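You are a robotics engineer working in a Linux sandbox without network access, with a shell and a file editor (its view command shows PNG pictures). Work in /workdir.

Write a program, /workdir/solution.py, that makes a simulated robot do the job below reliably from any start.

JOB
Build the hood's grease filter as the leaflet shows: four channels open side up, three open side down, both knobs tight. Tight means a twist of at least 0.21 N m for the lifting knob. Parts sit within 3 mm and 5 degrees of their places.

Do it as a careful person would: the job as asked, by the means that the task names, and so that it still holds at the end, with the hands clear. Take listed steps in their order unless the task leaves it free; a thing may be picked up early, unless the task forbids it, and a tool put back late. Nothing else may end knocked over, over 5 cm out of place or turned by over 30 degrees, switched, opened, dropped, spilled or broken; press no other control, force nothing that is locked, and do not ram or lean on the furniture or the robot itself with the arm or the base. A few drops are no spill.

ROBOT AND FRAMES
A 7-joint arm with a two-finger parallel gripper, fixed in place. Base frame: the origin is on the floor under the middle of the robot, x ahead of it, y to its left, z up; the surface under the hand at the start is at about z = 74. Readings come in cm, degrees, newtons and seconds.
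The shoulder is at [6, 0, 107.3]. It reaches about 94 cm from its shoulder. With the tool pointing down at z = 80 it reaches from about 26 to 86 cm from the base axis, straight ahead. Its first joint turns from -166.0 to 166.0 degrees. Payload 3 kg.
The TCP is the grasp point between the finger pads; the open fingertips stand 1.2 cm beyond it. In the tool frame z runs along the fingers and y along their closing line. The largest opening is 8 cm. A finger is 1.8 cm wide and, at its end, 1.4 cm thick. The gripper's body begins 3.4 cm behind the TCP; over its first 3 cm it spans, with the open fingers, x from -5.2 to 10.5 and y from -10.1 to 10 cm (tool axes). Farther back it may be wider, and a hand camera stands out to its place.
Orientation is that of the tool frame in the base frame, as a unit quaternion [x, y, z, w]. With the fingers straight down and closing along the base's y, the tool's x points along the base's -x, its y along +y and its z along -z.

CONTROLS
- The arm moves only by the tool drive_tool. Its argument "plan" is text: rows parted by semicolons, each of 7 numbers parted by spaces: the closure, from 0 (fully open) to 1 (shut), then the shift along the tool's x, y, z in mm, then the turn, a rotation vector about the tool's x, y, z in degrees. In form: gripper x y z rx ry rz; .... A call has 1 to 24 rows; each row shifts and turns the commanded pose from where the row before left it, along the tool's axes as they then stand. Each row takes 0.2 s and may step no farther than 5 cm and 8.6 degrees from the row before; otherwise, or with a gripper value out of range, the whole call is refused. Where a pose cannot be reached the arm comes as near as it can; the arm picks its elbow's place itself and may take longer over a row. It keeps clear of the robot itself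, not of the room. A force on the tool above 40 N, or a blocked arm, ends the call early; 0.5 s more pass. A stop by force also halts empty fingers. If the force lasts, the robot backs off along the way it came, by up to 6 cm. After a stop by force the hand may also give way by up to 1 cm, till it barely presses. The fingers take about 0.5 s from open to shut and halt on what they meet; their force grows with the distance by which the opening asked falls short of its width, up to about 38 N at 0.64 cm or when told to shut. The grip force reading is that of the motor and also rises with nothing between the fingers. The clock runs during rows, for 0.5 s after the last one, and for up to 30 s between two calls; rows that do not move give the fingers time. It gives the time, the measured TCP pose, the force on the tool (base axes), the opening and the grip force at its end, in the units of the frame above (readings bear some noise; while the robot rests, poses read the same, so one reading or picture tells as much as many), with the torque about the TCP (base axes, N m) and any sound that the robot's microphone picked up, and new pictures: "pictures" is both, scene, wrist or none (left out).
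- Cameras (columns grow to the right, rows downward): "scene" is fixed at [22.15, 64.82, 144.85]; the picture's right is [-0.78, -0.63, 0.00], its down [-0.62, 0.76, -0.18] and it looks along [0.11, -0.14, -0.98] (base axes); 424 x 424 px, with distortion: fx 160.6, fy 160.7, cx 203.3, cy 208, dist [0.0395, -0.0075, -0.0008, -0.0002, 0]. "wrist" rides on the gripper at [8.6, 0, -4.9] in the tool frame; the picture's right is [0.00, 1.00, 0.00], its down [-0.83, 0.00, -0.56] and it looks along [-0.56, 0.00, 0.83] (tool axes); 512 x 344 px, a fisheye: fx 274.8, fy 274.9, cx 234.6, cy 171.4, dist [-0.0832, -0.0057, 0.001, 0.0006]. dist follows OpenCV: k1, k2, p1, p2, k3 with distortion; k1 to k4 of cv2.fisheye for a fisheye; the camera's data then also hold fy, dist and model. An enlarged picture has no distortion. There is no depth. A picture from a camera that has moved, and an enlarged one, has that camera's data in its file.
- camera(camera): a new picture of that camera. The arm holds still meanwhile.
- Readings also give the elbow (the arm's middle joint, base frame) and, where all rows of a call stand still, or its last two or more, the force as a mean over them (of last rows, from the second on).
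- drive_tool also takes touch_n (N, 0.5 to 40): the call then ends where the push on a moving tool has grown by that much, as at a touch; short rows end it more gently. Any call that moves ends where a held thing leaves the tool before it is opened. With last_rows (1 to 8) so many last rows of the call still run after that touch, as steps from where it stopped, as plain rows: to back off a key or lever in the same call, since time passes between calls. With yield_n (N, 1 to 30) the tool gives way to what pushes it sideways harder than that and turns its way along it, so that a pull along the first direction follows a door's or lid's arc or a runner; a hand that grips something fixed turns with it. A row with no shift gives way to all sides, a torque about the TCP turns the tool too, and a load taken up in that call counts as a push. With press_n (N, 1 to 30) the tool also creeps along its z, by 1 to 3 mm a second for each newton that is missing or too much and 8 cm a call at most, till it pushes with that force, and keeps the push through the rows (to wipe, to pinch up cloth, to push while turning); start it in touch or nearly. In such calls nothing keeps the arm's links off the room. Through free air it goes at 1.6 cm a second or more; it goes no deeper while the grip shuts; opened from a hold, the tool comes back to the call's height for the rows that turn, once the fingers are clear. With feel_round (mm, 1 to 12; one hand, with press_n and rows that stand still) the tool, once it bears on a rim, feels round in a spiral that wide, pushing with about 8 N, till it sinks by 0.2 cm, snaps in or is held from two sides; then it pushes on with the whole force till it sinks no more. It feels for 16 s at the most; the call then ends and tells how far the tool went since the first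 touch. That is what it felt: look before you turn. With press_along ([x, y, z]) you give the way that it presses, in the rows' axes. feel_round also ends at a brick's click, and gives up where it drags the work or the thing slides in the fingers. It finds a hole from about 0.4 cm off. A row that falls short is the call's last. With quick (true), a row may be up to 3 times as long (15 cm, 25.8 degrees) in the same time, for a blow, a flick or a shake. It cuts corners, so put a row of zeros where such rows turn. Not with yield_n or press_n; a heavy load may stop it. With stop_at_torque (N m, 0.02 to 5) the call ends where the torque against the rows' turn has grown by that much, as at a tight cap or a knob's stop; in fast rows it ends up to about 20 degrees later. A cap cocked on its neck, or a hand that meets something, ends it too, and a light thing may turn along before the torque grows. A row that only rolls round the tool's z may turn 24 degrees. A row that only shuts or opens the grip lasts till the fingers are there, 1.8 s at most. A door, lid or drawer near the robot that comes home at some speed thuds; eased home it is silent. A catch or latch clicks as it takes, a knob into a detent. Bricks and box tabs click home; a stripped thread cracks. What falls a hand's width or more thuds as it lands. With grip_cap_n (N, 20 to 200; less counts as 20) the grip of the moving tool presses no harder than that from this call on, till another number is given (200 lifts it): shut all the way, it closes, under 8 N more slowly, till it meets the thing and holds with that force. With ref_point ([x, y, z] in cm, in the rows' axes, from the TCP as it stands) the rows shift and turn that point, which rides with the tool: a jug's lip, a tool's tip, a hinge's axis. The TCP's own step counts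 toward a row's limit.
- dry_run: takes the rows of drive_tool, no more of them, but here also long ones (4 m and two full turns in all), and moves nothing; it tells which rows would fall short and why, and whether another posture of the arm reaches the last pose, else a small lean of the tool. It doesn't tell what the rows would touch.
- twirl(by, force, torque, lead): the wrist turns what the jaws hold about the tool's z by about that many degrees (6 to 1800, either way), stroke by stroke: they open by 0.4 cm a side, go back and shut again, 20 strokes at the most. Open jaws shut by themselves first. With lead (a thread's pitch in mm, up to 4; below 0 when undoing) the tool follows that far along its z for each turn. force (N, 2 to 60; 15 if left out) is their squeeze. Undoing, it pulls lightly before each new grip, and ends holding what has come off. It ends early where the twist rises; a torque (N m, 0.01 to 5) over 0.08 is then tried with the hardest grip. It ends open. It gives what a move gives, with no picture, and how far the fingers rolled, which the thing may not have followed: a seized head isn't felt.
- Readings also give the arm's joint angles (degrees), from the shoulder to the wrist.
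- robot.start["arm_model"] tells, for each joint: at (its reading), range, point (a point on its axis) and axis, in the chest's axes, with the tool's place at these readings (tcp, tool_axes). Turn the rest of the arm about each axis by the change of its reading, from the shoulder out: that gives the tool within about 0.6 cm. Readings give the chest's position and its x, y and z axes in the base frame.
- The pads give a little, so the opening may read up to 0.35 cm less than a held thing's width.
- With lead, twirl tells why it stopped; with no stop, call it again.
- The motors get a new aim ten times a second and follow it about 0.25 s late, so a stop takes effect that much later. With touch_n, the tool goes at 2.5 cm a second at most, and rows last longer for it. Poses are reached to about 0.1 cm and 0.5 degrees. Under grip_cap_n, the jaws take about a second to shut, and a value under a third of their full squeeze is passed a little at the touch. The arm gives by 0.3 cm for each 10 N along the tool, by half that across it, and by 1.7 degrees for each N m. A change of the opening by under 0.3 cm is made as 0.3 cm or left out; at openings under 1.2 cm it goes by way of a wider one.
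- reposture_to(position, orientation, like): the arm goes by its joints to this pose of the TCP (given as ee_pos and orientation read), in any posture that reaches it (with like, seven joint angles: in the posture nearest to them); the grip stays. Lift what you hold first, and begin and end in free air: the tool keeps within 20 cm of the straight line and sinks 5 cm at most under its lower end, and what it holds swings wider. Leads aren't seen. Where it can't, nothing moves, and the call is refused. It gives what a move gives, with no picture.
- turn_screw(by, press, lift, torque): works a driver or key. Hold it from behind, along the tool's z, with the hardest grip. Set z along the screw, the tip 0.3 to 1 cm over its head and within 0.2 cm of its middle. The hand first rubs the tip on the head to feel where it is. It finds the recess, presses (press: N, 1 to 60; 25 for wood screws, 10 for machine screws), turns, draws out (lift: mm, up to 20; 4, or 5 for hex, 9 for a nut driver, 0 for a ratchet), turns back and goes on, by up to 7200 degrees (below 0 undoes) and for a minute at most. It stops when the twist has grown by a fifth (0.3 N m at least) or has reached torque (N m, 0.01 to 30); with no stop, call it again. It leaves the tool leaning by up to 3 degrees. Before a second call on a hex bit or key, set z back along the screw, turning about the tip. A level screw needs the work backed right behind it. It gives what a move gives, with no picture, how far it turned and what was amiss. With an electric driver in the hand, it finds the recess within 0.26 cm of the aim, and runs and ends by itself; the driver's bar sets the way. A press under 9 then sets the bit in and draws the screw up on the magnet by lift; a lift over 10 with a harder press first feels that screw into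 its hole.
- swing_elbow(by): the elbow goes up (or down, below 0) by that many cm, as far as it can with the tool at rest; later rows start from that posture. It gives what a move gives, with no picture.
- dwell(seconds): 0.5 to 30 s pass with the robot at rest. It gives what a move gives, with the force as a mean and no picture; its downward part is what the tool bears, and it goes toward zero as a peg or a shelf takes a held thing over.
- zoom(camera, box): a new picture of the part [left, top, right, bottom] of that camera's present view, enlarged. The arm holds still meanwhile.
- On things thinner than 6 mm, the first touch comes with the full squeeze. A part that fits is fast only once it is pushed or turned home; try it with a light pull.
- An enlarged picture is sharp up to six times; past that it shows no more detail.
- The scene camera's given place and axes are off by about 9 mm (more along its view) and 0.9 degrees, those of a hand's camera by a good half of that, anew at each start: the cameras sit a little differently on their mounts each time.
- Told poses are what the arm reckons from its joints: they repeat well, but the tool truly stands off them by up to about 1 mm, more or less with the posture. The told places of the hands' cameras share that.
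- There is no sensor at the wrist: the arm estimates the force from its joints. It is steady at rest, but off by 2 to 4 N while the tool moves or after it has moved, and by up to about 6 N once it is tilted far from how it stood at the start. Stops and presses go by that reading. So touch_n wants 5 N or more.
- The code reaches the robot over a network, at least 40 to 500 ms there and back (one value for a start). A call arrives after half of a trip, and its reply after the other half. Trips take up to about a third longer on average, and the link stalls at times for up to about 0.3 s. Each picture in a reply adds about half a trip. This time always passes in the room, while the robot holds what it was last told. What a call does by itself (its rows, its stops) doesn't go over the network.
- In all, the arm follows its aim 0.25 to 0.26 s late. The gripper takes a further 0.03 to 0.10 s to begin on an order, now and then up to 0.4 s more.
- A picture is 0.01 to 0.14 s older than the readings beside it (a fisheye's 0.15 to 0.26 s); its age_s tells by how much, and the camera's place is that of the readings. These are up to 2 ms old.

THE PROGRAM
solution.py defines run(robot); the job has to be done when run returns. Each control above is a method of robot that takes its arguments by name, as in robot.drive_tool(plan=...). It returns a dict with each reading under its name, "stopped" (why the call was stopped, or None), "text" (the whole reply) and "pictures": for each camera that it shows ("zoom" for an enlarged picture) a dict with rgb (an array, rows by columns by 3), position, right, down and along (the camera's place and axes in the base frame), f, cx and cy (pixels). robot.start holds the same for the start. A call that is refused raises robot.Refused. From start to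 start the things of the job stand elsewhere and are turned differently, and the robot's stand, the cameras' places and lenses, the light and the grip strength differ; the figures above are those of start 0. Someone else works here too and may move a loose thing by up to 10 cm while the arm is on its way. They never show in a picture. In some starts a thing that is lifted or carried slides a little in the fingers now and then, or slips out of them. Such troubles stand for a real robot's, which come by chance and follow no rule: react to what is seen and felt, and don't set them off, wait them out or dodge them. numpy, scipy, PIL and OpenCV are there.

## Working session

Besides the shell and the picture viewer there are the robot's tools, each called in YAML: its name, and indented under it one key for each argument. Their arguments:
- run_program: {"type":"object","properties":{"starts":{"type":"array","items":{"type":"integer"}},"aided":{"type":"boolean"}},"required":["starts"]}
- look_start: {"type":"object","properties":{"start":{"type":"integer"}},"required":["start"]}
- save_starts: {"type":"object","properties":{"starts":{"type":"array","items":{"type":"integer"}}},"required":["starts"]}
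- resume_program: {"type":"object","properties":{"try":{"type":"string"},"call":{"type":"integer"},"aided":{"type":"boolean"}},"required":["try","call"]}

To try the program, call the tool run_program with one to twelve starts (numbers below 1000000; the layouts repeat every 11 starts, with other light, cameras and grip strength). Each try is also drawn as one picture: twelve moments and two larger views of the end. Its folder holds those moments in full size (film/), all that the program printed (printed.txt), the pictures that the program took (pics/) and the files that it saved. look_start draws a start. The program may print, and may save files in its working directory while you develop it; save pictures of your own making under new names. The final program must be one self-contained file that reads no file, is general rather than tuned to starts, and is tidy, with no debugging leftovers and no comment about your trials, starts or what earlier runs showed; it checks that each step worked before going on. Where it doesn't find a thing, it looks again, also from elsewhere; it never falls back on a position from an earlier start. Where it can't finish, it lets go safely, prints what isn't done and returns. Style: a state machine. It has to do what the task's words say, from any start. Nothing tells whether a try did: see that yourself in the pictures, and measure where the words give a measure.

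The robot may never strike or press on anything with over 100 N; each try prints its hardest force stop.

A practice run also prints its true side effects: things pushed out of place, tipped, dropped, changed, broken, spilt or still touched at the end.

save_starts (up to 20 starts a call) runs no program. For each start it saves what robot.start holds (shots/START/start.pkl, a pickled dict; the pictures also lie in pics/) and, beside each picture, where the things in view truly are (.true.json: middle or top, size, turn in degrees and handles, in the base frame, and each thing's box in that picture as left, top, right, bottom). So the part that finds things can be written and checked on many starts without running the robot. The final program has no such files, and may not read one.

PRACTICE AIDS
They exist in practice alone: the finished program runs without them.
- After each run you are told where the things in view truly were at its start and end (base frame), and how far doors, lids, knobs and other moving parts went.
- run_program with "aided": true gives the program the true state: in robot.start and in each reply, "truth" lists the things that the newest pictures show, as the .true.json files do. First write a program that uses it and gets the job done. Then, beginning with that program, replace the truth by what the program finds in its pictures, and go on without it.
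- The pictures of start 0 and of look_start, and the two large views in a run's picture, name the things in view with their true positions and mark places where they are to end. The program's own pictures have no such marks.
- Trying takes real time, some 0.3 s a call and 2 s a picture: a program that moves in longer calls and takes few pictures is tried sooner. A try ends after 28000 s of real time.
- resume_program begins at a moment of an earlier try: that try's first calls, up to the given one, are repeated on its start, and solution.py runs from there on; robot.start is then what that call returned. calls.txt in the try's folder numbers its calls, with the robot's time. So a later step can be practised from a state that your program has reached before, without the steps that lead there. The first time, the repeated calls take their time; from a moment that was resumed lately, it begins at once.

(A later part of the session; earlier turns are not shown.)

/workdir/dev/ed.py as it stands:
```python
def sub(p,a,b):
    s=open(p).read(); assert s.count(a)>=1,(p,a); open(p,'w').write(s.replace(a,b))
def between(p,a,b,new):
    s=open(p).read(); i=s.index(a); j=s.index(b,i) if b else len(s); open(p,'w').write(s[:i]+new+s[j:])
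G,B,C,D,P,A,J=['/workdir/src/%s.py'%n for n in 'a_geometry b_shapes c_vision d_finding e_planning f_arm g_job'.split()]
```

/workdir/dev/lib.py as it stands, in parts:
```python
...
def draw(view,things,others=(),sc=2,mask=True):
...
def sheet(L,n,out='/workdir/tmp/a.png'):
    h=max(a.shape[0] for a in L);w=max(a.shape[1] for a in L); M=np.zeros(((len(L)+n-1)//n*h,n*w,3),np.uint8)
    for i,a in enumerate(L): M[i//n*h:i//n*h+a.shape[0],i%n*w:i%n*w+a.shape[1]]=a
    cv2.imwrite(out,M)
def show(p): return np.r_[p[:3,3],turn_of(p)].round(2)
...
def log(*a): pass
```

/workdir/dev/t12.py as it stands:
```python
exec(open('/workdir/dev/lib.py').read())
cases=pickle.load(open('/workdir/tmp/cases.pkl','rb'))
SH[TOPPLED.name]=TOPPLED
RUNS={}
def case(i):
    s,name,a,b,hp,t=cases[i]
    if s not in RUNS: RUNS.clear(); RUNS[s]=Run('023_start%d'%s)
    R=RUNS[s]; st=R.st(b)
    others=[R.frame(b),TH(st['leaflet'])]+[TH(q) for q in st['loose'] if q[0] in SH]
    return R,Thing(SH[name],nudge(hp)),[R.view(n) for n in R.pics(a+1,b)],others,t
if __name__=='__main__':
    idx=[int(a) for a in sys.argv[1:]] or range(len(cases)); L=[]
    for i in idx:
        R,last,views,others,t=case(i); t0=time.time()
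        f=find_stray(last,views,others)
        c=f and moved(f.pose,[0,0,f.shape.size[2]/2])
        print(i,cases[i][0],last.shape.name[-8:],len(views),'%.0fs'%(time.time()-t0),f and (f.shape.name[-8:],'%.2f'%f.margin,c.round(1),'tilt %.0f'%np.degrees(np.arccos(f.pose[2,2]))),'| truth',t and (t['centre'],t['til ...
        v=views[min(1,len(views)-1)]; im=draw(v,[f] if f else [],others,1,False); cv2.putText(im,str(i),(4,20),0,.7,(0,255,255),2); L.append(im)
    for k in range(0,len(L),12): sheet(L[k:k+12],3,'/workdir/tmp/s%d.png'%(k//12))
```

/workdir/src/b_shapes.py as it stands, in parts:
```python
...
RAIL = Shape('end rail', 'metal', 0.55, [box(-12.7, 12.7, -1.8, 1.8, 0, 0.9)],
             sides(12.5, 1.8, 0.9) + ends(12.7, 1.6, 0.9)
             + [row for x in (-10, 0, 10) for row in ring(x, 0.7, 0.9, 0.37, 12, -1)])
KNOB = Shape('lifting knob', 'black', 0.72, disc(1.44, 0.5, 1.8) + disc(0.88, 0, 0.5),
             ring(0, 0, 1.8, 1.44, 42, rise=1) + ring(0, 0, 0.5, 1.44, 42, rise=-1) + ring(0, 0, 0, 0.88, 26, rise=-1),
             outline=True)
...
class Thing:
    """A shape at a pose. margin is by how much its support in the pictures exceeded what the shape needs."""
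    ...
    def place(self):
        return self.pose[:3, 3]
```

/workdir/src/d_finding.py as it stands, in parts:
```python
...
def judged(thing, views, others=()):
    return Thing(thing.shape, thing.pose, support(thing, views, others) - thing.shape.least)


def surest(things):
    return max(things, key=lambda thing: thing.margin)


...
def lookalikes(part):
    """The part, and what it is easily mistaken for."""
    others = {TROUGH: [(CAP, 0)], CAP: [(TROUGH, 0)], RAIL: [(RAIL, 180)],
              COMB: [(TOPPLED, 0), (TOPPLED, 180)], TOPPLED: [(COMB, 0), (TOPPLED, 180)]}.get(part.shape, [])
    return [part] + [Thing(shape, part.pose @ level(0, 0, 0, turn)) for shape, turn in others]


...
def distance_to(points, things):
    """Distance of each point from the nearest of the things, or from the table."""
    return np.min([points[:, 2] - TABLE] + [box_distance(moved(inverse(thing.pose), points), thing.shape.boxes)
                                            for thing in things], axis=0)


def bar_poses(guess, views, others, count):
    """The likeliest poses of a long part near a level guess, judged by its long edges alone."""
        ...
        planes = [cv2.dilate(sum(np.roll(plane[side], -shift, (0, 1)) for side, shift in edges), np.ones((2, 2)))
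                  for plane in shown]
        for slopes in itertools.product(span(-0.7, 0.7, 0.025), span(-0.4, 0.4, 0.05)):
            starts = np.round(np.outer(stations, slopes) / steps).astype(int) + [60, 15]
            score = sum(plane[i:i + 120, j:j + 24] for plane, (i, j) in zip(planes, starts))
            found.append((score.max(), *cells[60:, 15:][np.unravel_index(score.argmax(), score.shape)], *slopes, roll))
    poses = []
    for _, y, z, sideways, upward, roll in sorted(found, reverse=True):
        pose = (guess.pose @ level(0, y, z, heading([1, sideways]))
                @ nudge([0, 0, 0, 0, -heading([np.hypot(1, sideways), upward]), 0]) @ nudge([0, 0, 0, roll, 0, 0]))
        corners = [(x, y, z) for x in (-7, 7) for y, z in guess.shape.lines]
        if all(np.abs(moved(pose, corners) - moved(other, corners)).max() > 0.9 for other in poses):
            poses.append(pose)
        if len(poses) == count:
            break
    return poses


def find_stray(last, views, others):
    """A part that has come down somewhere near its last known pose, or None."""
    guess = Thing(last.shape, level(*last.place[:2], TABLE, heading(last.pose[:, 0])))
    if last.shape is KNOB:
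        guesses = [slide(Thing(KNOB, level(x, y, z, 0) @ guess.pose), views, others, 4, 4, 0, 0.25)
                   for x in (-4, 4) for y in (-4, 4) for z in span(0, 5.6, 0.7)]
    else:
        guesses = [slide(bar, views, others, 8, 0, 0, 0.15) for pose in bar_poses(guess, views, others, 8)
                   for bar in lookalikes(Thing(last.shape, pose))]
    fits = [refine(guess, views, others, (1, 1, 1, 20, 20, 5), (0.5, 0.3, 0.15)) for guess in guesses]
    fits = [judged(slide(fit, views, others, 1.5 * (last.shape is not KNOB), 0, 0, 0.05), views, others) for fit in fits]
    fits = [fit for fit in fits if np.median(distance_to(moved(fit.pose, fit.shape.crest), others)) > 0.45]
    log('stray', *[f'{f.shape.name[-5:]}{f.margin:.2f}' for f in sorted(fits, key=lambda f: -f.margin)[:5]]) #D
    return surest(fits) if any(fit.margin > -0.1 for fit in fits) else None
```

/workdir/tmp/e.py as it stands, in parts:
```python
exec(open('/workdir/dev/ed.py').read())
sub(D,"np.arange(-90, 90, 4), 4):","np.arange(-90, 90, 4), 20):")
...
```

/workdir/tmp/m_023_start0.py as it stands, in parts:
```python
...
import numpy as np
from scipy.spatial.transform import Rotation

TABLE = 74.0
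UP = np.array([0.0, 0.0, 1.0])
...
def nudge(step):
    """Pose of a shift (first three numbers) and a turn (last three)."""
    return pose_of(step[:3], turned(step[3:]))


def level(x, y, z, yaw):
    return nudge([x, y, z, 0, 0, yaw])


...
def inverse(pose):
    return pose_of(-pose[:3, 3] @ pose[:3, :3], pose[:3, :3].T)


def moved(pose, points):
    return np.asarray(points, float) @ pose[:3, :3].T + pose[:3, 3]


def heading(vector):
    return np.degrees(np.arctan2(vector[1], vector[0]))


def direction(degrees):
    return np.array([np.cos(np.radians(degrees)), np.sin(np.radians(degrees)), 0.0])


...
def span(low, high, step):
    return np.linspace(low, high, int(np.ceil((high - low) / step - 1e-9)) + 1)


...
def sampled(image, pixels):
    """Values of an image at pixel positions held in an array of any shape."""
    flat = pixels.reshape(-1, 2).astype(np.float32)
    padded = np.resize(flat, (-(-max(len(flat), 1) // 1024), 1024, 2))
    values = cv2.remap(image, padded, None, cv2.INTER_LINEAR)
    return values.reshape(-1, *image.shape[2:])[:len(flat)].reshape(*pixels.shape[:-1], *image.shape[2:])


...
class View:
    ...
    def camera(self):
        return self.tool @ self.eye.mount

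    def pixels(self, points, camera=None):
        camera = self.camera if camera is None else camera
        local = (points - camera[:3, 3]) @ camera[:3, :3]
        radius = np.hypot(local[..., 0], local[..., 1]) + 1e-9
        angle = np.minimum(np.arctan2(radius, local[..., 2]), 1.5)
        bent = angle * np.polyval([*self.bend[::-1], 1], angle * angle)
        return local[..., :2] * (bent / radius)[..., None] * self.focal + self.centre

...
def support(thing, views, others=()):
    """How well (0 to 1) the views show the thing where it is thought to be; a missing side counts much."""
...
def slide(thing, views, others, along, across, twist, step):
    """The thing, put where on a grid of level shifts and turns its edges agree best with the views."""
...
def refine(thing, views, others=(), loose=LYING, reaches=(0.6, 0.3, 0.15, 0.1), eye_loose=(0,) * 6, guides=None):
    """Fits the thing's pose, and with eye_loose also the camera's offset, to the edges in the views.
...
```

View /workdir/tmp/s2.png

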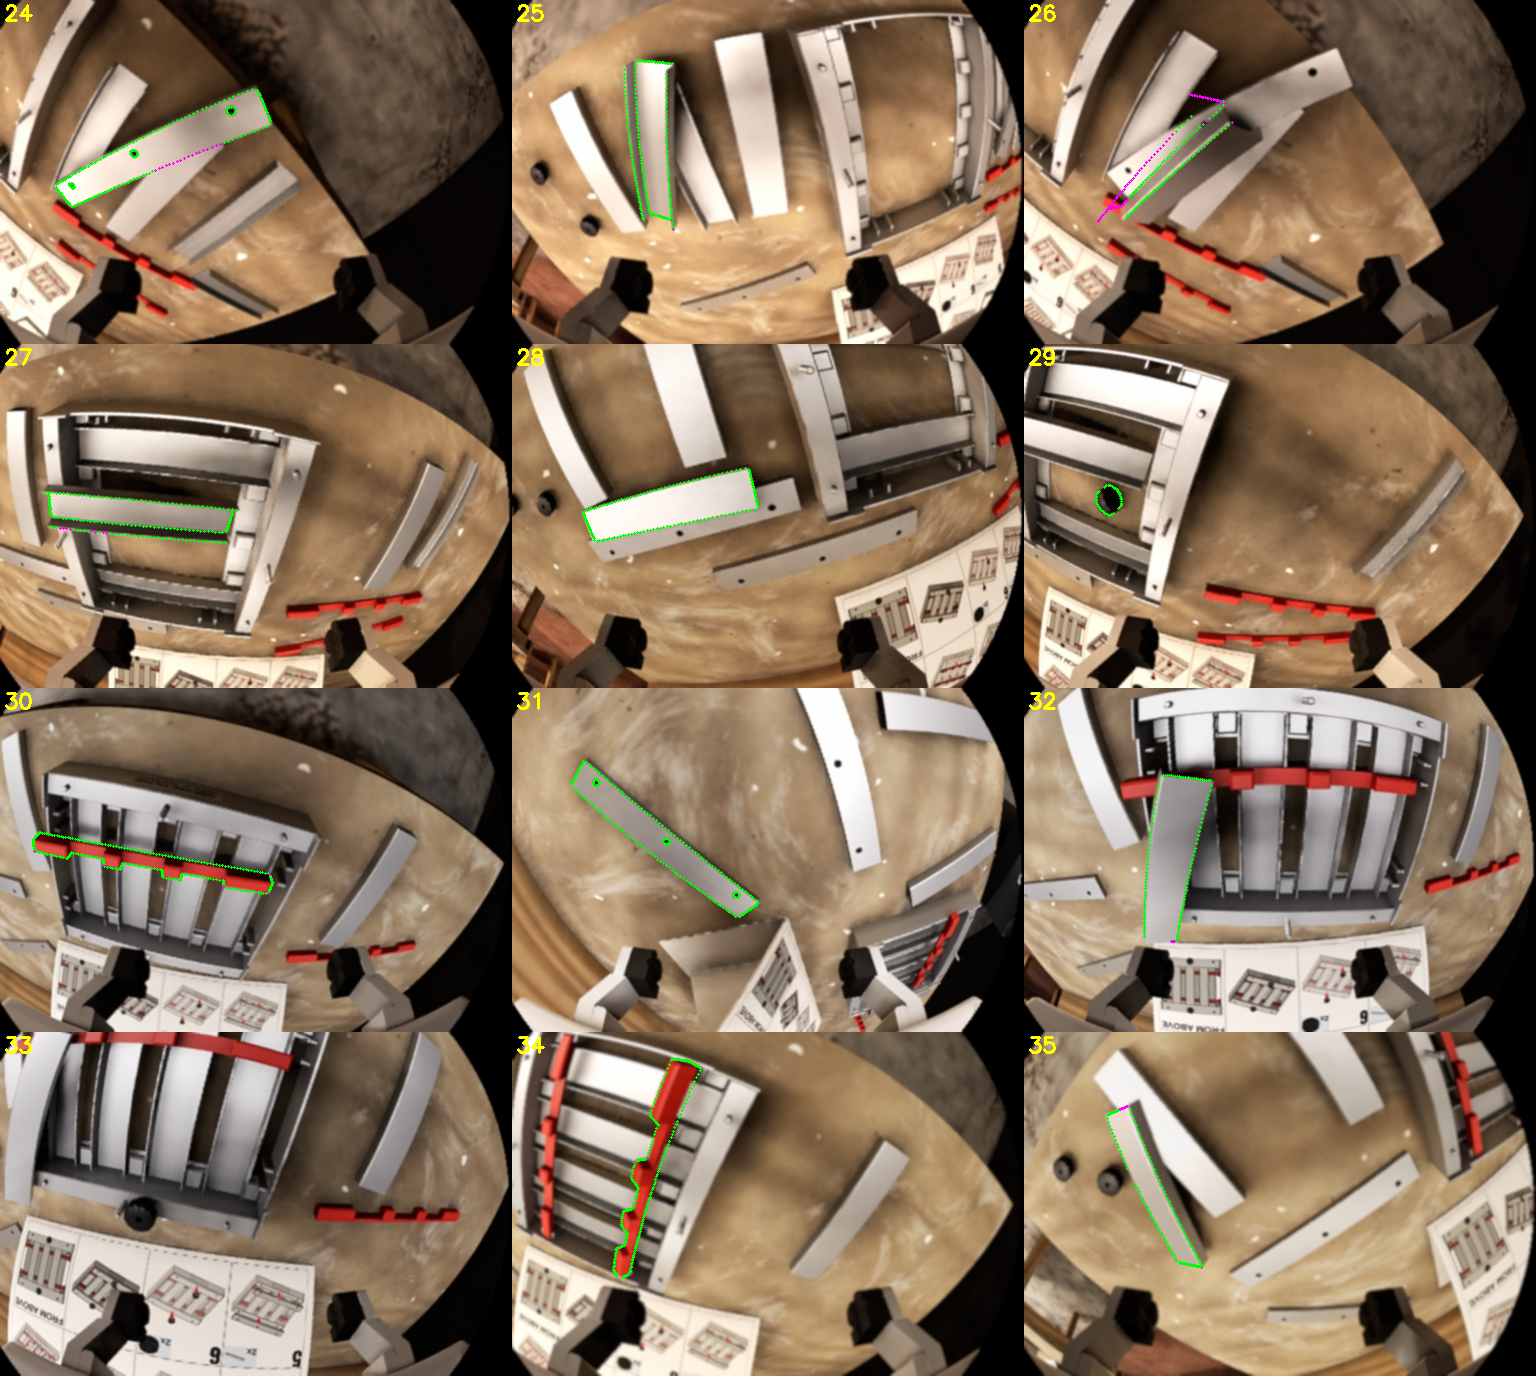

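View /workdir/tmp/s3.png

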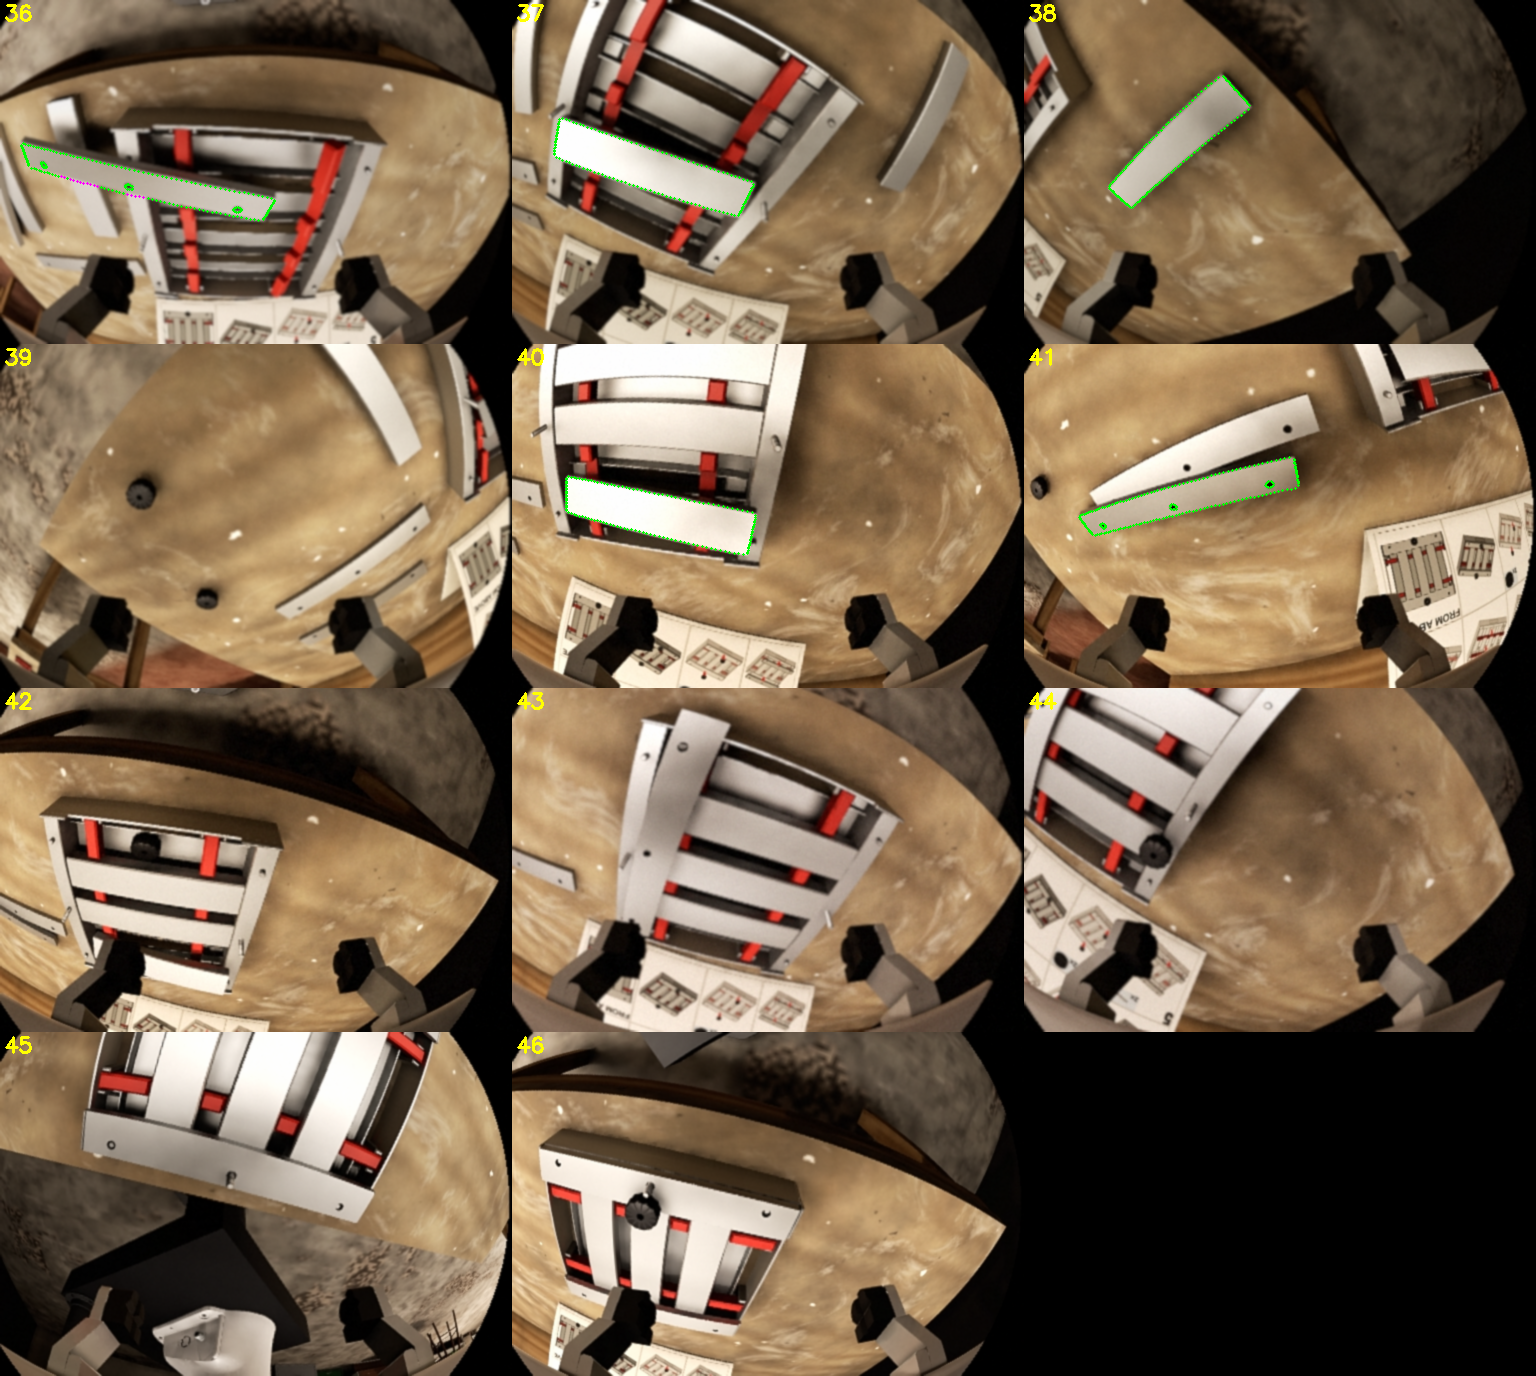

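```bash
cd /workdir && cat > tmp/k.py <<'EOF'
import sys
__name__='x'
exec(open('/workdir/dev/t12.py').read())
for i in (1,2,7,33,44,46):
    R,last,views,others,t=case(i)
    g=Thing(KNOB,level(*t['centre'][:2],t['centre'][2]-0.9,0))
    f=judged(refine(g,views,others,(1,1,1,20,20,5),(0.5,0.3,0.15)),views,others)
    print(i,show(last.pose),show(f.pose),f.margin,np.median(distance_to(moved(f.pose, f.shape.crest), others)),[round(support(f,[v],others),2) for v in views])
    guess = Thing(last.shape, level(*last.place[:2], TABLE, heading(last.pose[:, 0])))
    for z in span(0,5.6,0.7):
        print('   ',[ (slide(Thing(KNOB, level(x, y, z, 0) @ guess.pose), views, others, 4, 4, 0, 0.25).place-f.place).round(1) for x in (-4, 4) for y in (-4, 4)]) if abs(z+74-f.place[2])<.5 else 0
EOF
python3 tmp/k.py
```

```text
1 [ 64.56  15.74  82.38   0.     0.   -30.  ] [64.51 15.72 73.98 -2.99 -0.54  0.06] 0.17217420218174528 1.7792165596931397 [np.float64(0.88), np.float64(0.87), np.float64(0.9), np.float64(0.9), np.float64(0.9), np.float64(0.89)]
    [array([-0.9, -1.1,  0. ]), array([-5.5,  1.8,  0. ]), array([ 6.6, -5.1,  0. ]), array([3.3, 5.6, 0. ])]
2 [ 64.52  15.81  82.34   0.     0.   -30.  ] [64.47 15.72 73.99 -2.84  0.05 -0.01] 0.17614311694383977 1.792206737105417 [np.float64(0.88), np.float64(0.88), np.float64(0.9), np.float64(0.9), np.float64(0.9), np.float64(0.89)]
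    [array([-0.7, -1.2,  0. ]), array([-5.7,  1.6,  0. ]), array([ 6.8, -5.2,  0. ]), array([3.3, 5.7, 0. ])]
7 [  59.21    6.62   82.26    0.47   -0.   -150.  ] [59.47  6.38 74.04 -1.6   1.02 -0.03] 0.1816881471319871 1.84257276509112 [np.float64(0.89), np.float64(0.89), np.float64(0.9), np.float64(0.91), np.float64(0.9), np.float64(0.89)]
    [array([-1.5, -0.5, -0. ]), array([-4. ,  4.4, -0. ]), array([ 0.7, -0.9, -0. ]), array([ 5. ,  9.6, -0. ])]
33 [35.62 48.48 82.23 -0.11 -0.07 24.24] [35.35 48.53 78.12 -4.06  2.37 -1.45] 0.10776570024676724 1.7333622232845807 [np.float64(0.77), np.float64(0.84), np.float64(0.88), np.float64(0.88), np.float64(0.77)]
    [array([-0.4, -2.8,  0.1]), array([-7.5,  3.9,  0.1]), array([-0.6, -3. ,  0.1]), array([4.9, 8.6, 0.1])]
44 [ 55.31  30.27  82.05  -0.25   0.18 141.62] [55.27 30.18 78.14 -4.36  0.64  4.38] 0.1076865816093322 1.8332821800310999 [np.float64(0.86), np.float64(0.84), np.float64(0.9), np.float64(0.89), np.float64(0.78), np.float64(0.61)]
    [array([-2.5, -1.3,  0.1]), array([-8.7,  3.7,  0.1]), array([ 4.6, -2.4,  0.1]), array([3.3, 2.8, 0.1])]
46 [  23.27   30.39   82.34    0.3    -0.13 -138.94] [23.14 30.27 79.04 -1.56 -0.91  1.19] 0.17198950441523841 1.783236670932864 [np.float64(0.86), np.float64(0.88), np.float64(0.88), np.float64(0.9), np.float64(0.9)]
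    [array([-2.1, -4.4, -0.1]), array([-4.5,  7.2, -0.1]), array([ 7.4, -5.3, -0.1]), array([ 3.1, -0.8, -0.1])]
```

```bash
cd /workdir && grep -H -B3 -A3 "LOST\|slipped" runs/01[0-8]*/log.txt | cut -c1-230 | head -90; grep -c SETBACK runs/01[3-8]*/log.txt
```

```text
runs/012_start20/log.txt-292 == CARRY 10
runs/012_start20/log.txt-293 STOP drive_tool stopped in row 4: the held thing left the tool; the commanded pose is now the measured one
runs/012_start20/log.txt-293 SOUND heard: thud
runs/012_start20/log.txt:293 LOST [58.30 -2.38 83.98 -149.28 100.36 -0.36] stopped in row 4: the held thing left the tool; the commanded pose is now the measured one
runs/012_start20/log.txt:294 SETBACK The end rail slipped out of the fingers
runs/012_start20/log.txt-294 == SURVEY 10
runs/012_start20/log.txt-301 parts  rail[58.4 -6.5]  knob[ 44.2 -28.5]  knob[ 37.3 -27.7] e up)[31.5 74.5]
runs/012_start20/log.txt-301 == CHOOSE 10
--
runs/016_start22/log.txt-105 again spacer comb d[0.01 -0.01 0.00 0.00 0.00 0.01] 0.30
runs/016_start22/log.txt-108 gripped 1.33 38.20 d[-0.01 0.04 0.07 0.15 -0.06 0.07]
runs/016_start22/log.txt-109 STOP drive_tool stopped in row 3: the held thing left the tool; the commanded pose is now the measured one
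runs/016_start22/log.txt:110 LOST [16.28 77.01 83.98 163.84 -74.27 -0.18] [6.28 35.09 9.98 128.18 -126.28 -0.23] None
runs/016_start22/log.txt:110 SETBACK The spacer comb slipped out of the fingers.
runs/016_start22/log.txt-110 == SURVEY 4
runs/016_start22/log.txt-116 parts 0.82 down)[41.5 26. ]0.34 down)[52.2 14.7]0.32  rail[60.2 30.5]0.32 down)[ 8.8 61. ]0.29  comb[18.2 75. ]0.26  rail[65.8 35.6]0.24  comb[30.3 82.9]0.18  knob[64.5 15.8]0.16  knob[71.3 10.6]0.15
runs/016_start22/log.txt-116 == CHOOSE 4
--
runs/016_start23/log.txt-74 held d[0.08 -0.05 0.03 0.06 -0.43 -0.23] 0.67
runs/016_start23/log.txt-74 == CARRY 1
runs/016_start23/log.txt-75 STOP drive_tool stopped in row 5: the held thing left the tool; the commanded pose is now the measured one
runs/016_start23/log.txt:75 LOST [19.77 55.99 83.96 70.04 -165.82 -0.36] [-21.19 -8.22 9.96 129.52 -124.87 -0.33] stopped in row 5: the held thing left the tool; the commanded pose is now the measured one
runs/016_start23/log.txt:75 SETBACK The channel (open side up) slipped out of the fingers.
runs/016_start23/log.txt-75 == SURVEY 1
runs/016_start23/log.txt-80 parts 0.87 e up)[52.4 22.3]0.42 down)[48.8 28.2]0.35 down)[58.7 15.6]0.34  rail[66.8 31.8]0.33 e up)[20.8 54.3]0.30  comb[22.9 72.6]0.29  rail[75.4 33.3]0.27 down)[17.8 57.8]0.25  comb[36.4 74.4]0.23  k
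runs/016_start23/log.txt-80 == CHOOSE 1
--
runs/016_start23/log.txt-83 again channel (open side up) d[-0.00 0.02 0.00 0.00 0.00 -0.10] 0.40
runs/016_start23/log.txt-88 gripped 0.20 43.00 d[-0.01 -0.03 0.05 0.11 -0.04 -0.29]
runs/016_start23/log.txt-89 STOP drive_tool stopped in row 3: the held thing left the tool; the commanded pose is now the measured one
runs/016_start23/log.txt:90 LOST [52.85 20.07 83.98 67.13 -167.01 -0.18] [27.64 -9.12 9.98 127.35 -127.14 -0.17] None
runs/016_start23/log.txt:90 SETBACK The channel (open side up) slipped out of the fingers.
runs/016_start23/log.txt-90 == SURVEY 1
runs/016_start23/log.txt-95 parts 0.87 e up)[52.5 22.1]0.42 down)[48.8 28.3]0.36 down)[58.7 15.7]0.35  rail[66.8 31.9]0.34 e up)[20.8 54.3]0.30  comb[23.  72.6]0.29  rail[75.4 33.4]0.27 down)[17.8 57.8]0.25  comb[36.4 74.4]0.24  k
runs/016_start23/log.txt-95 == CHOOSE 1
--
runs/018_start27/log.txt-32 again channel (open side up) d[-0.01 0.01 0.00 0.00 0.00 -0.16] 0.40
runs/018_start27/log.txt-35 gripped 0.22 40.10 d[0.08 -0.07 0.06 -0.05 -0.10 0.17]
runs/018_start27/log.txt-36 STOP drive_tool stopped in row 3: the held thing left the tool; the commanded pose is now the measured one
runs/018_start27/log.txt:37 LOST [49.70 13.69 83.96 -79.73 161.25 0.00] [33.18 -2.61 9.96 -136.40 117.29 0.07] None
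runs/018_start27/log.txt:37 SETBACK The channel (open side up) slipped out of the fingers.
runs/018_start27/log.txt-37 == SURVEY 0
runs/018_start27/log.txt-42 parts 0.82 e up)[14.5 50.3]0.39 e up)[48.9 15.7]0.37  rail[62.8 21.3]0.36 down)[38.3 20.9]0.36 down)[55.3  8.3]0.35 down)[ 8.  53.9]0.32 e up)[ 3.5 59.4]0.32  comb[14.6 67.9]0.29  comb[24.1 81. ]0.28  r
runs/018_start27/log.txt-42 == CHOOSE 0
--
runs/018_start27/log.txt-272 again end rail d[0.06 -0.02 0.00 0.00 0.00 -0.00] 0.36
runs/018_start27/log.txt-275 gripped 3.58 39.90 d[0.02 -0.04 0.01 -0.15 0.07 0.11]
runs/018_start27/log.txt-277 STOP drive_tool stopped in row 1: the held thing left the tool; the commanded pose is now the measured one
runs/018_start27/log.txt:277 LOST [61.89 22.04 77.31 58.91 169.72 0.36] [35.81 11.46 3.31 -11.67 179.39 0.54] stopped in row 1: the held thing left the tool; the commanded pose is now the measured one
runs/018_start27/log.txt:277 SETBACK The end rail slipped out of the fingers.
runs/018_start27/log.txt-279 == SURVEY 9
runs/018_start27/log.txt-284 parts 0.86  rail[62.8 21.3]0.36  rail[73.9 37.8]0.26  knob[61.1  3.7]0.18  knob[53.2 -4.1]0.17 e up)[-20.   75.7]0.00
runs/018_start27/log.txt-284 == CHOOSE 9
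--
runs/018_start27/log.txt-322 == CARRY 10
runs/018_start27/log.txt-323 STOP drive_tool stopped in row 5: the held thing left the tool; the commanded pose is now the measured one
runs/018_start27/log.txt-323 SOUND heard: thud
runs/018_start27/log.txt:323 LOST [67.23 25.20 83.99 -33.63 -176.60 -0.36] [36.93 17.99 9.99 39.22 -175.37 -0.19] stopped in row 5: the held thing left the tool; the commanded pose is now the measured one
runs/018_start27/log.txt:324 SETBACK The end rail slipped out of the fingers.
runs/018_start27/log.txt-324 == SURVEY 10
runs/018_start27/log.txt-329 parts 0.85  rail[70.5 28.9]0.22 e up)[ 51.9 -46.4]0.19  knob[61.1  3.7]0.18  knob[53.2 -4.1]0.17
runs/018_start27/log.txt-329 == CHOOSE 10
--
runs/018_start28/log.txt-67 == INSERT 1
runs/018_start28/log.txt-68 STOP drive_tool stopped in row 2: the held thing left the tool; the commanded pose is now the measured one
runs/018_start28/log.txt-68 inserted channel (open side up) [9.00 0.00 0.30] 8.22 d[0.12 0.06 -8.21 0.08 -0.10 -0.17] [-1.60 2.30 0.50]
runs/018_start28/log.txt:68 LOST [54.88 5.96 83.98 121.39 -131.97 0.18] [7.07 -2.33 9.98 126.97 -126.63 0.23] stopped in row 2: the held thing left the tool; the commanded pose is now the measured one
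runs/018_start28/log.txt:69 SETBACK The channel (open side up) slipped out of the fingers.
runs/018_start28/log.txt-69 == SURVEY 1
runs/018_start28/log.txt-75 parts 0.79  rail[ 60.3 -19. ]0.37 down)[41.3 -9.2]0.36 down)[ 42.3 -24.9]0.35 down)[45.7 36.3]0.33 e up)[42.7 50.1]0.32  comb[58.7 42.5]0.29  comb[64.9 38.7]0.27  rail[ 79.3 -23.7]0.20 e up)[51.8 63.5]0
runs/018_start28/log.txt-75 == CHOOSE 1
--
runs/018_start31/log.txt-283 held d[-0.06 -0.04 -0.08 -0.11 0.34 -0.11] 0.91
runs/018_start31/log.txt-283 == CARRY 11
runs/018_start31/log.txt-284 STOP drive_tool stopped in row 6: the held thing left the tool; the commanded pose is now the measured one
runs/018_start31/log.txt:284 LOST [41.39 -9.37 84.08 41.70 -174.87 0.54] [-6.35 -30.37 10.08 46.63 -173.63 0.55] stopped in row 6: the held thing left the tool; the commanded pose is now the measured one
runs/018_start31/log.txt:284 SETBACK The lifting knob slipped out of the fingers.
runs/018_start31/log.txt-284 == SURVEY 11
runs/018_start31/log.txt-289 parts 0.59  knob[ 40.2 -14.4]0.17  knob[ 44.1 -28.4]0.17 e up)[31.7 74.6]0.02
runs/018_start31/log.txt-289 == CHOOSE 11
runs/013_start12/log.txt:13
runs/013_start14/log.txt:13
runs/013_start15/log.txt:13
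runs/013_start16/log.txt:13
runs/014_start20/log.txt:0
runs/015_start20/log.txt:0
runs/016_start22/log.txt:3
runs/016_start23/log.txt:19
runs/017_start20/log.txt:0
runs/018_start24/log.txt:0
runs/018_start25/log.txt:0
runs/018_start26/log.txt:1
runs/018_start27/log.txt:18
runs/018_start28/log.txt:12
runs/018_start29/log.txt:0
runs/018_start30/log.txt:1
runs/018_start31/log.txt:1
runs/018_start32/log.txt:17
```

```bash
cd /workdir && cat > tmp/k.py <<'EOF'
import sys
__name__='x'
exec(open('/workdir/dev/t12.py').read())
R,last,views,others,t=case(43)
print(t,show(last.pose))
guess = Thing(last.shape, level(*last.place[:2], TABLE, heading(last.pose[:, 0])))
best=None
for pose in bar_poses(guess, views, others, 12):
  for bar in lookalikes(Thing(last.shape, pose)):
    g=slide(bar, views, others, 8, 0, 0, 0.15)
    f=refine(g, views, others, (1, 1, 1, 20, 20, 5), (0.5, 0.3, 0.15))
    f=judged(slide(f, views, others, 1.5, 0, 0, 0.05), views, others)
    print(show(inverse(guess.pose)@pose),show(inverse(guess.pose)@f.pose),round(f.margin,2),np.median(distance_to(moved(f.pose, f.shape.crest), others)).round(2))
    if best is None or f.margin>best.margin: best=f
sheet([draw(v,[best],others,1,False) for v in views],3)
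EOF
python3 tmp/k.py
```

```text
{'name': 'end rail', 'centre': [47.1, 12.9, 78.9], 'size': [25.4, 3.6, 0.9], 'yaw': 172.0, 'tilt': 14, 'foot_top_z': [78.0, 79.9]} [ 46.83  11.88  82.74   0.27   0.02 177.42]
[ 0.    1.95  2.7  36.   -0.45 -1.38] [-1.78  1.92  2.31 34.44 -0.56 -1.28] 0.06 -0.19
[ 0.    1.95  2.7  36.   -0.45 -1.38] [ -1.76   1.94   2.3   -0.9  -53.7  170.48] 0.03 -0.21
[  0.     1.8    3.   -47.98   1.8   -4.04] [ -1.69   1.82   2.62 -48.95   2.15  -3.67] -0.16 0.08
[  0.     1.8    3.   -47.98   1.8   -4.04] [ -1.7    1.83   2.68   2.75  73.81 160.44] -0.13 0.11
[  0.     1.95   3.3  -48.09  -4.17  -5.08] [ -4.71   2.04   2.72 -53.72  -4.72  -4.75] -0.23 0.45
[  0.     1.95   3.3  -48.09  -4.17  -5.08] [ -1.36   1.87   3.03  -6.22  79.86 156.32] -0.2 0.36
[  0.     1.05   4.8  -36.     0.45  -1.38] [ -1.56   0.95   4.6  -42.28   0.36  -1.35] -0.1 0.93
[  0.     1.05   4.8  -36.     0.45  -1.38] [ -1.56   0.96   4.59   0.53  64.27 166.73] -0.12 0.92
[  0.     1.2    5.7  -60.     0.75  -1.3 ] [ -1.46   1.35   5.37 -66.8    0.71  -1.27] -0.2 1.09
[  0.     1.2    5.7  -60.     0.75  -1.3 ] [ -1.48   1.25   5.23   1.06  92.42 153.01] -0.18 1.07
[ 0.    1.2   3.6   0.    0.   -1.43] [-1.82  0.98  3.46 -8.63 -0.2  -1.36] -0.11 0.23
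[ 0.    1.2   3.6   0.    0.   -1.43] [ -2.14   0.93   3.74   0.03  26.43 176.7 ] -0.16 0.48
[  0.     1.8    3.3  -47.89   5.97   1.04] [ -1.81   1.7    3.12 -48.54   4.6   -1.22] -0.16 0.28
[  0.     1.8    3.3  -47.89   5.97   1.04] [ -1.88   1.69   3.23   8.43  72.48 163.84] -0.15 0.32
[ 0.    3.3   5.1  35.97 -1.79 -5.52] [-1.32  3.29  4.76 36.6  -1.42 -4.91] -0.21 1.31
[ 0.    3.3   5.1  35.97 -1.79 -5.52] [ -1.33   3.29   4.84  -2.78 -55.82 166.18] -0.2 1.37
[ 0.    1.8   2.1  -0.04 -2.86 -1.43] [-1.45  1.66  1.43 -0.47 -4.09 -0.66] -0.15 -0.02
[ 0.    1.8   2.1  -0.04 -2.86 -1.43] [ -2.9    1.67   1.33  -6.41   0.75 179.22] -0.2 0.02
[ 0.   -0.9   4.2   0.    0.   -5.71] [ 0.06 -1.09  4.05 -2.3  -0.35 -5.67] -0.09 0.97
[ 0.   -0.9   4.2   0.    0.   -5.71] [ -0.04  -1.09   4.03  -0.54   3.77 174.3 ] -0.12 0.96
[  0.     1.95   3.6  -59.85   4.83  -2.39] [ -1.81   1.97   3.58 -61.15   3.49  -2.97] -0.19 0.53
[  0.     1.95   3.6  -59.85   4.83  -2.39] [ -1.85   2.     3.59   5.75  89.6  152.54] -0.16 0.56
[  0.     1.65   1.8  -12.06  -5.54  -2.02] [ -1.44   1.47   1.83 -26.94  -0.9   -0.85] -0.15 -0.08
[  0.     1.65   1.8  -12.06  -5.54  -2.02] [ -1.39   1.46   1.82  -1.39  41.47 174.28] -0.13 -0.08
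```

View /workdir/tmp/a.png

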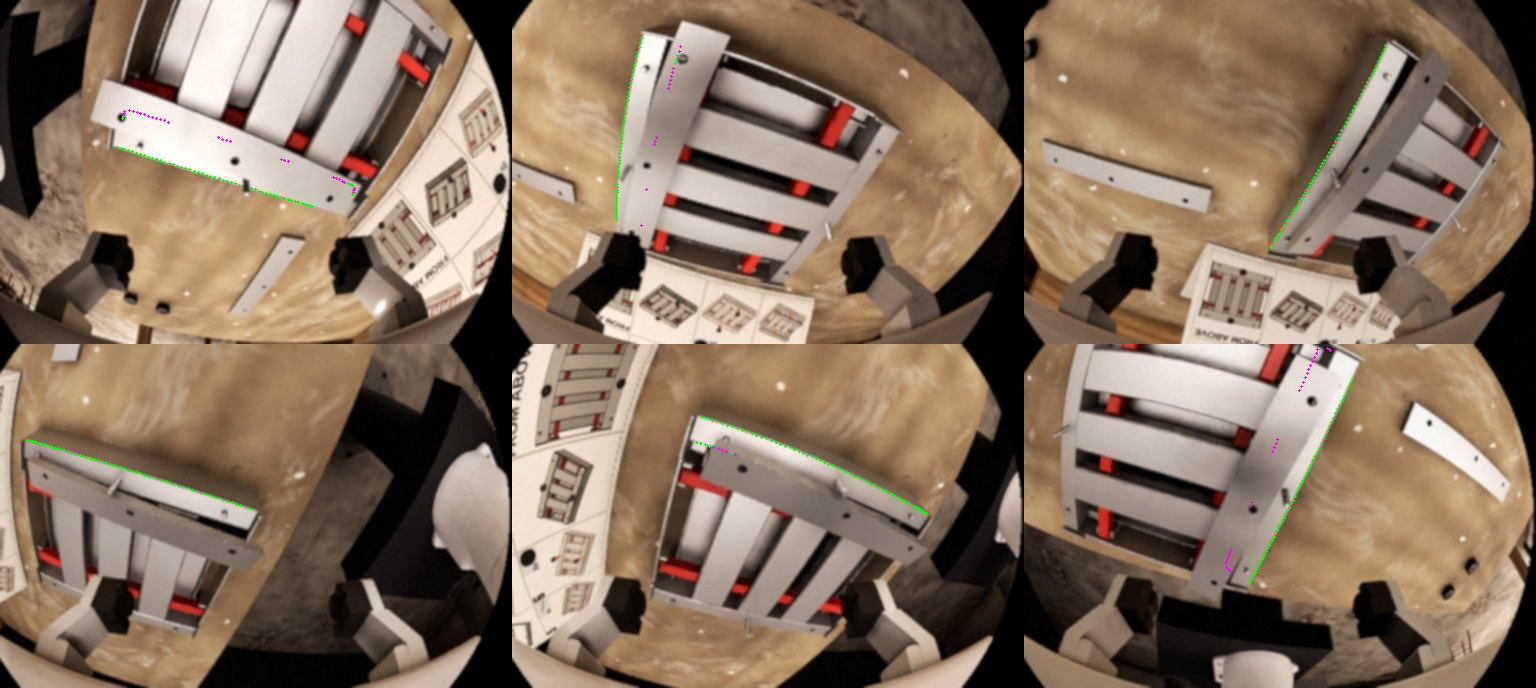

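```bash
cd /workdir && python3 - <<'EOF'
exec(open('dev/ed.py').read())
between(D,"def find_stray(",None,'''def dark_spots(guess, views, others, size, count):
    """The points near a level guess, clear of the others, at which the views agree in showing a dark spot."""
    x, y, _ = guess.shape.size / 2 + 8
    step = min(0.3, size / 2)
    cells = np.stack(np.meshgrid(span(-x, x, step), span(-y, y, step), span(0.8, 7.4, 1.5 * step)), axis=-1)
    points, score = moved(guess.pose, cells), 0
    for view in views:
        reach = size * view.focal[0] / np.linalg.norm(view.camera[:3, 3] - guess.place - 3 * UP)
        light = cv2.GaussianBlur(np.log(view.rgb[..., 0] + 20), None, reach / 3)
        around = np.sort([np.roll(light, np.round(1.8 * reach * direction(a)[:2]).astype(int), (0, 1))
                          for a in range(0, 360, 30)], axis=0)[2]
        score = score + sampled(np.sqrt(np.maximum(around - light, 0)) * view.clear, view.pixels(points))
    peaks = (score == maximum_filter(score, 7)) & (score > 0.3 * score.max())
    points = points[peaks][np.argsort(-score[peaks])]
    return points[distance_to(points, others) > 0.45][:count]


def rail_poses(guess, views, others):
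    """The poses of a rail whose three holes the views show."""
    holes = dark_spots(guess, views, others, 0.37, 12)
    for first, second in itertools.permutations(holes, 2):
        middle, way = (first + second) / 2, second - first
        if abs(np.linalg.norm(way) - 20) < 0.5 and np.linalg.norm(holes - middle, axis=1).min() < 0.5:
            for roll in range(-30, 31, 10):
                yield pointing(middle, way, roll) @ level(0, -0.7, -0.9, 0)


def find_stray(last, views, others):
    """A part that has come down somewhere near its last known pose, or None."""
    guess = Thing(last.shape, level(*last.place[:2], TABLE, heading(last.pose[:, 0])))
    if last.shape is KNOB:
        guesses = [Thing(KNOB, level(*spot - 1.1 * UP, 0)) for spot in dark_spots(guess, views, others, 1.44, 6)]
    else:
        guesses = [Thing(RAIL, pose) for pose in rail_poses(guess, views, others)] if last.shape is RAIL else []
    sure = last.shape is RAIL and guesses
    if last.shape is not KNOB and not sure:
        guesses = [slide(bar, views, others, 8, 0, 0, 0.15) for pose in bar_poses(guess, views, others, 8)
                   for bar in lookalikes(Thing(last.shape, pose))]
    fits = [refine(guess, views, others, (1, 1, 1, 20, 20, 5), (0.5, 0.3, 0.15)) for guess in guesses]
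    fits = [judged(slide(fit, views, others, 1.5 * (last.shape is not KNOB), 0, 0, 0.05), views, others) for fit in fits]
    fits = [fit for fit in fits if np.median(distance_to(moved(fit.pose, fit.shape.crest), others)) > 0.45]
    log('stray', bool(sure), *[f'{f.shape.name[-5:]}{f.margin:.2f}' for f in sorted(fits, key=lambda f: -f.margin)[:5]]) #D
    return surest(fits) if any(fit.margin > (-0.3 if sure else -0.1) for fit in fits) else None
''')
sub(D,'''        pose = (guess.pose @ level(0, y, z, heading([1, sideways]))
                @ nudge([0, 0, 0, 0, -heading([np.hypot(1, sideways), upward]), 0]) @ nudge([0, 0, 0, roll, 0, 0]))
''','''        pose = guess.pose @ pointing([0, y, z], [1, sideways, upward], roll)
''')
sub(G,'''def direction(degrees):''','''def pointing(position, way, roll):
    """The pose whose x runs that way and which is rolled about it."""
    rise = heading([np.hypot(way[0], way[1]), way[2]])
    return level(*position, heading(way)) @ nudge([0, 0, 0, 0, -rise, 0]) @ nudge([0, 0, 0, roll, 0, 0])


def direction(degrees):''')
sub(G,"from scipy.spatial","from scipy.ndimage import maximum_filter\nfrom scipy.spatial")
sub('dev/t12.py',"if __name__=='__main__':","def log(*a): print('      ',*a)\nif __name__=='__main__':")
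EOF
timeout 570 python3 dev/t12.py 0 1 2 3 4 7 9 11 13 18 20 22 23 24 29 31 33 36 39 41 42 43 44 46 2>&1 | tee tmp/t12.out
```

```text
       stray False  knob0.17  knob-0.48  knob-0.48  knob-0.52  knob-0.53
0 0 ing knob 6 0s ('ing knob', '0.17', array([64.5, 15.7, 74.8]), 'tilt 3') | truth ([64.6, 15.7, 74.9], 0)
       stray False  knob0.17  knob-0.48  knob-0.55  knob-0.56  knob-0.57
1 0 ing knob 6 0s ('ing knob', '0.17', array([64.5, 15.8, 74.9]), 'tilt 3') | truth ([64.6, 15.7, 74.9], 0)
       stray False  knob0.17  knob-0.52  knob-0.52  knob-0.53  knob-0.56
2 0 ing knob 6 0s ('ing knob', '0.17', array([64.5, 15.8, 74.9]), 'tilt 3') | truth ([64.5, 15.7, 74.9], 0)
       stray False  knob0.17  knob-0.45  knob-0.50  knob-0.50
3 0 ing knob 6 0s ('ing knob', '0.17', array([71.6,  8.4, 74.9]), 'tilt 3') | truth ([71.7, 8.4, 74.9], 0)
       stray True  rail0.39  rail0.39  rail0.39  rail0.39  rail0.39
4 0 end rail 6 2s ('end rail', '0.39', array([60.2, 30.4, 74.5]), 'tilt 0') | truth ([60.2, 30.4, 74.4], 0)
       stray False  knob0.18  knob-0.41  knob-0.51  knob-0.52  knob-0.52
7 1 ing knob 6 0s ('ing knob', '0.18', array([59.5,  6.4, 74.9]), 'tilt 4') | truth ([59.5, 6.4, 74.9], 0)
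       stray False  knob0.15  knob-0.32  knob-0.40  knob-0.48  knob-0.50
9 1 ing knob 6 0s ('ing knob', '0.15', array([61.2, -3.2, 74.9]), 'tilt 9') | truth ([61.2, -3.2, 74.9], 0)
       stray False  knob-0.35  knob-0.43  knob-0.45  knob-0.47  knob-0.53
11 1 ing knob 6 0s None | truth ([81.9, 41.2, 74.9], 0)
       stray True  rail0.37  rail0.37  rail0.37  rail0.37  rail0.37
13 1 end rail 4 1s ('end rail', '0.37', array([75.2, 33.4, 74.5]), 'tilt 0') | truth ([75.2, 33.4, 74.4], 0)
       stray False  knob0.16  knob-0.46  knob-0.48  knob-0.52
18 2 ing knob 6 0s ('ing knob', '0.16', array([ 41.9, -27.7,  74.9]), 'tilt 11') | truth ([41.9, -27.7, 74.9], 0)
       stray False  knob0.17  knob-0.49  knob-0.52  knob-0.53  knob-0.59
20 2 ing knob 6 0s ('ing knob', '0.17', array([ 52. , -24. ,  74.9]), 'tilt 9') | truth ([52.0, -24.0, 74.9], 0)
       stray False  knob0.16  knob-0.44  knob-0.45  knob-0.47
22 2 ing knob 6 0s ('ing knob', '0.16', array([ 41.9, -27.7,  74.9]), 'tilt 8') | truth ([41.9, -27.7, 74.9], 0)
       stray False  knob0.17  knob-0.50  knob-0.51  knob-0.53  knob-0.54
23 2 ing knob 6 0s ('ing knob', '0.17', array([ 52. , -24. ,  74.9]), 'tilt 9') | truth ([52.0, -24.0, 74.9], 0)
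       stray True  rail0.30  rail0.30  rail0.30  rail0.30  rail0.30
24 2 end rail 6 2s ('end rail', '0.30', array([41.4, 42.5, 76.1]), 'tilt 0') | truth ([41.4, 42.5, 76.0], 0)
       stray False  knob-0.06  knob-0.28  knob-0.28  knob-0.44  knob-0.46
29 4 ing knob 6 0s ('ing knob', '-0.06', array([31.2, 42. , 75.4]), 'tilt 11') | truth None
       stray True  rail0.33  rail0.33  rail0.33  rail0.33  rail0.33
31 5 end rail 2 1s ('end rail', '0.33', array([73.7, 37.7, 74.6]), 'tilt 1') | truth None
       stray False  knob-0.27  knob-0.29  knob-0.35  knob-0.42  knob-0.44
33 5 ing knob 5 0s None | truth ([35.3, 48.6, 79.0], 0)
       stray True  rail0.26  rail0.26  rail0.26  rail0.26  rail0.26
36 6 end rail 5 2s ('end rail', '0.26', array([38.8, -0.9, 79. ]), 'tilt 12') | truth ([38.8, -1.0, 79.0], 13)
       stray False  knob0.17  knob-0.42  knob-0.47  knob-0.47
39 7 ing knob 6 0s ('ing knob', '0.17', array([50.3,  2.3, 74.9]), 'tilt 8') | truth None
       stray True  rail0.30  rail0.30  rail0.30  rail0.30  rail0.30
41 8 end rail 6 2s ('end rail', '0.30', array([ 61.7, -22.6,  75.2]), 'tilt 10') | truth ([61.8, -22.6, 75.1], 11)
       stray False  knob0.02  knob-0.21  knob-0.26  knob-0.29  knob-0.48
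42 8 ing knob 5 0s ('ing knob', '0.02', array([38. ,  8.2, 75.9]), 'tilt 11') | truth ([37.9, 8.2, 75.9], 25)
       stray True  rail0.06  rail0.06  rail0.06  rail0.06  rail0.06
43 9 end rail 6 2s ('end rail', '0.06', array([46.9, 12.9, 79. ]), 'tilt 13') | truth ([47.1, 12.9, 78.9], 14)
       stray False  knob0.10  knob-0.23  knob-0.30  knob-0.38
44 9 ing knob 6 0s ('ing knob', '0.10', array([55.3, 30.2, 79. ]), 'tilt 6') | truth ([55.4, 30.4, 79.0], 0)
       stray False  knob-0.44  knob-0.45  knob-0.51
46 10 ing knob 5 0s None | truth ([23.1, 30.3, 79.9], 0)
```

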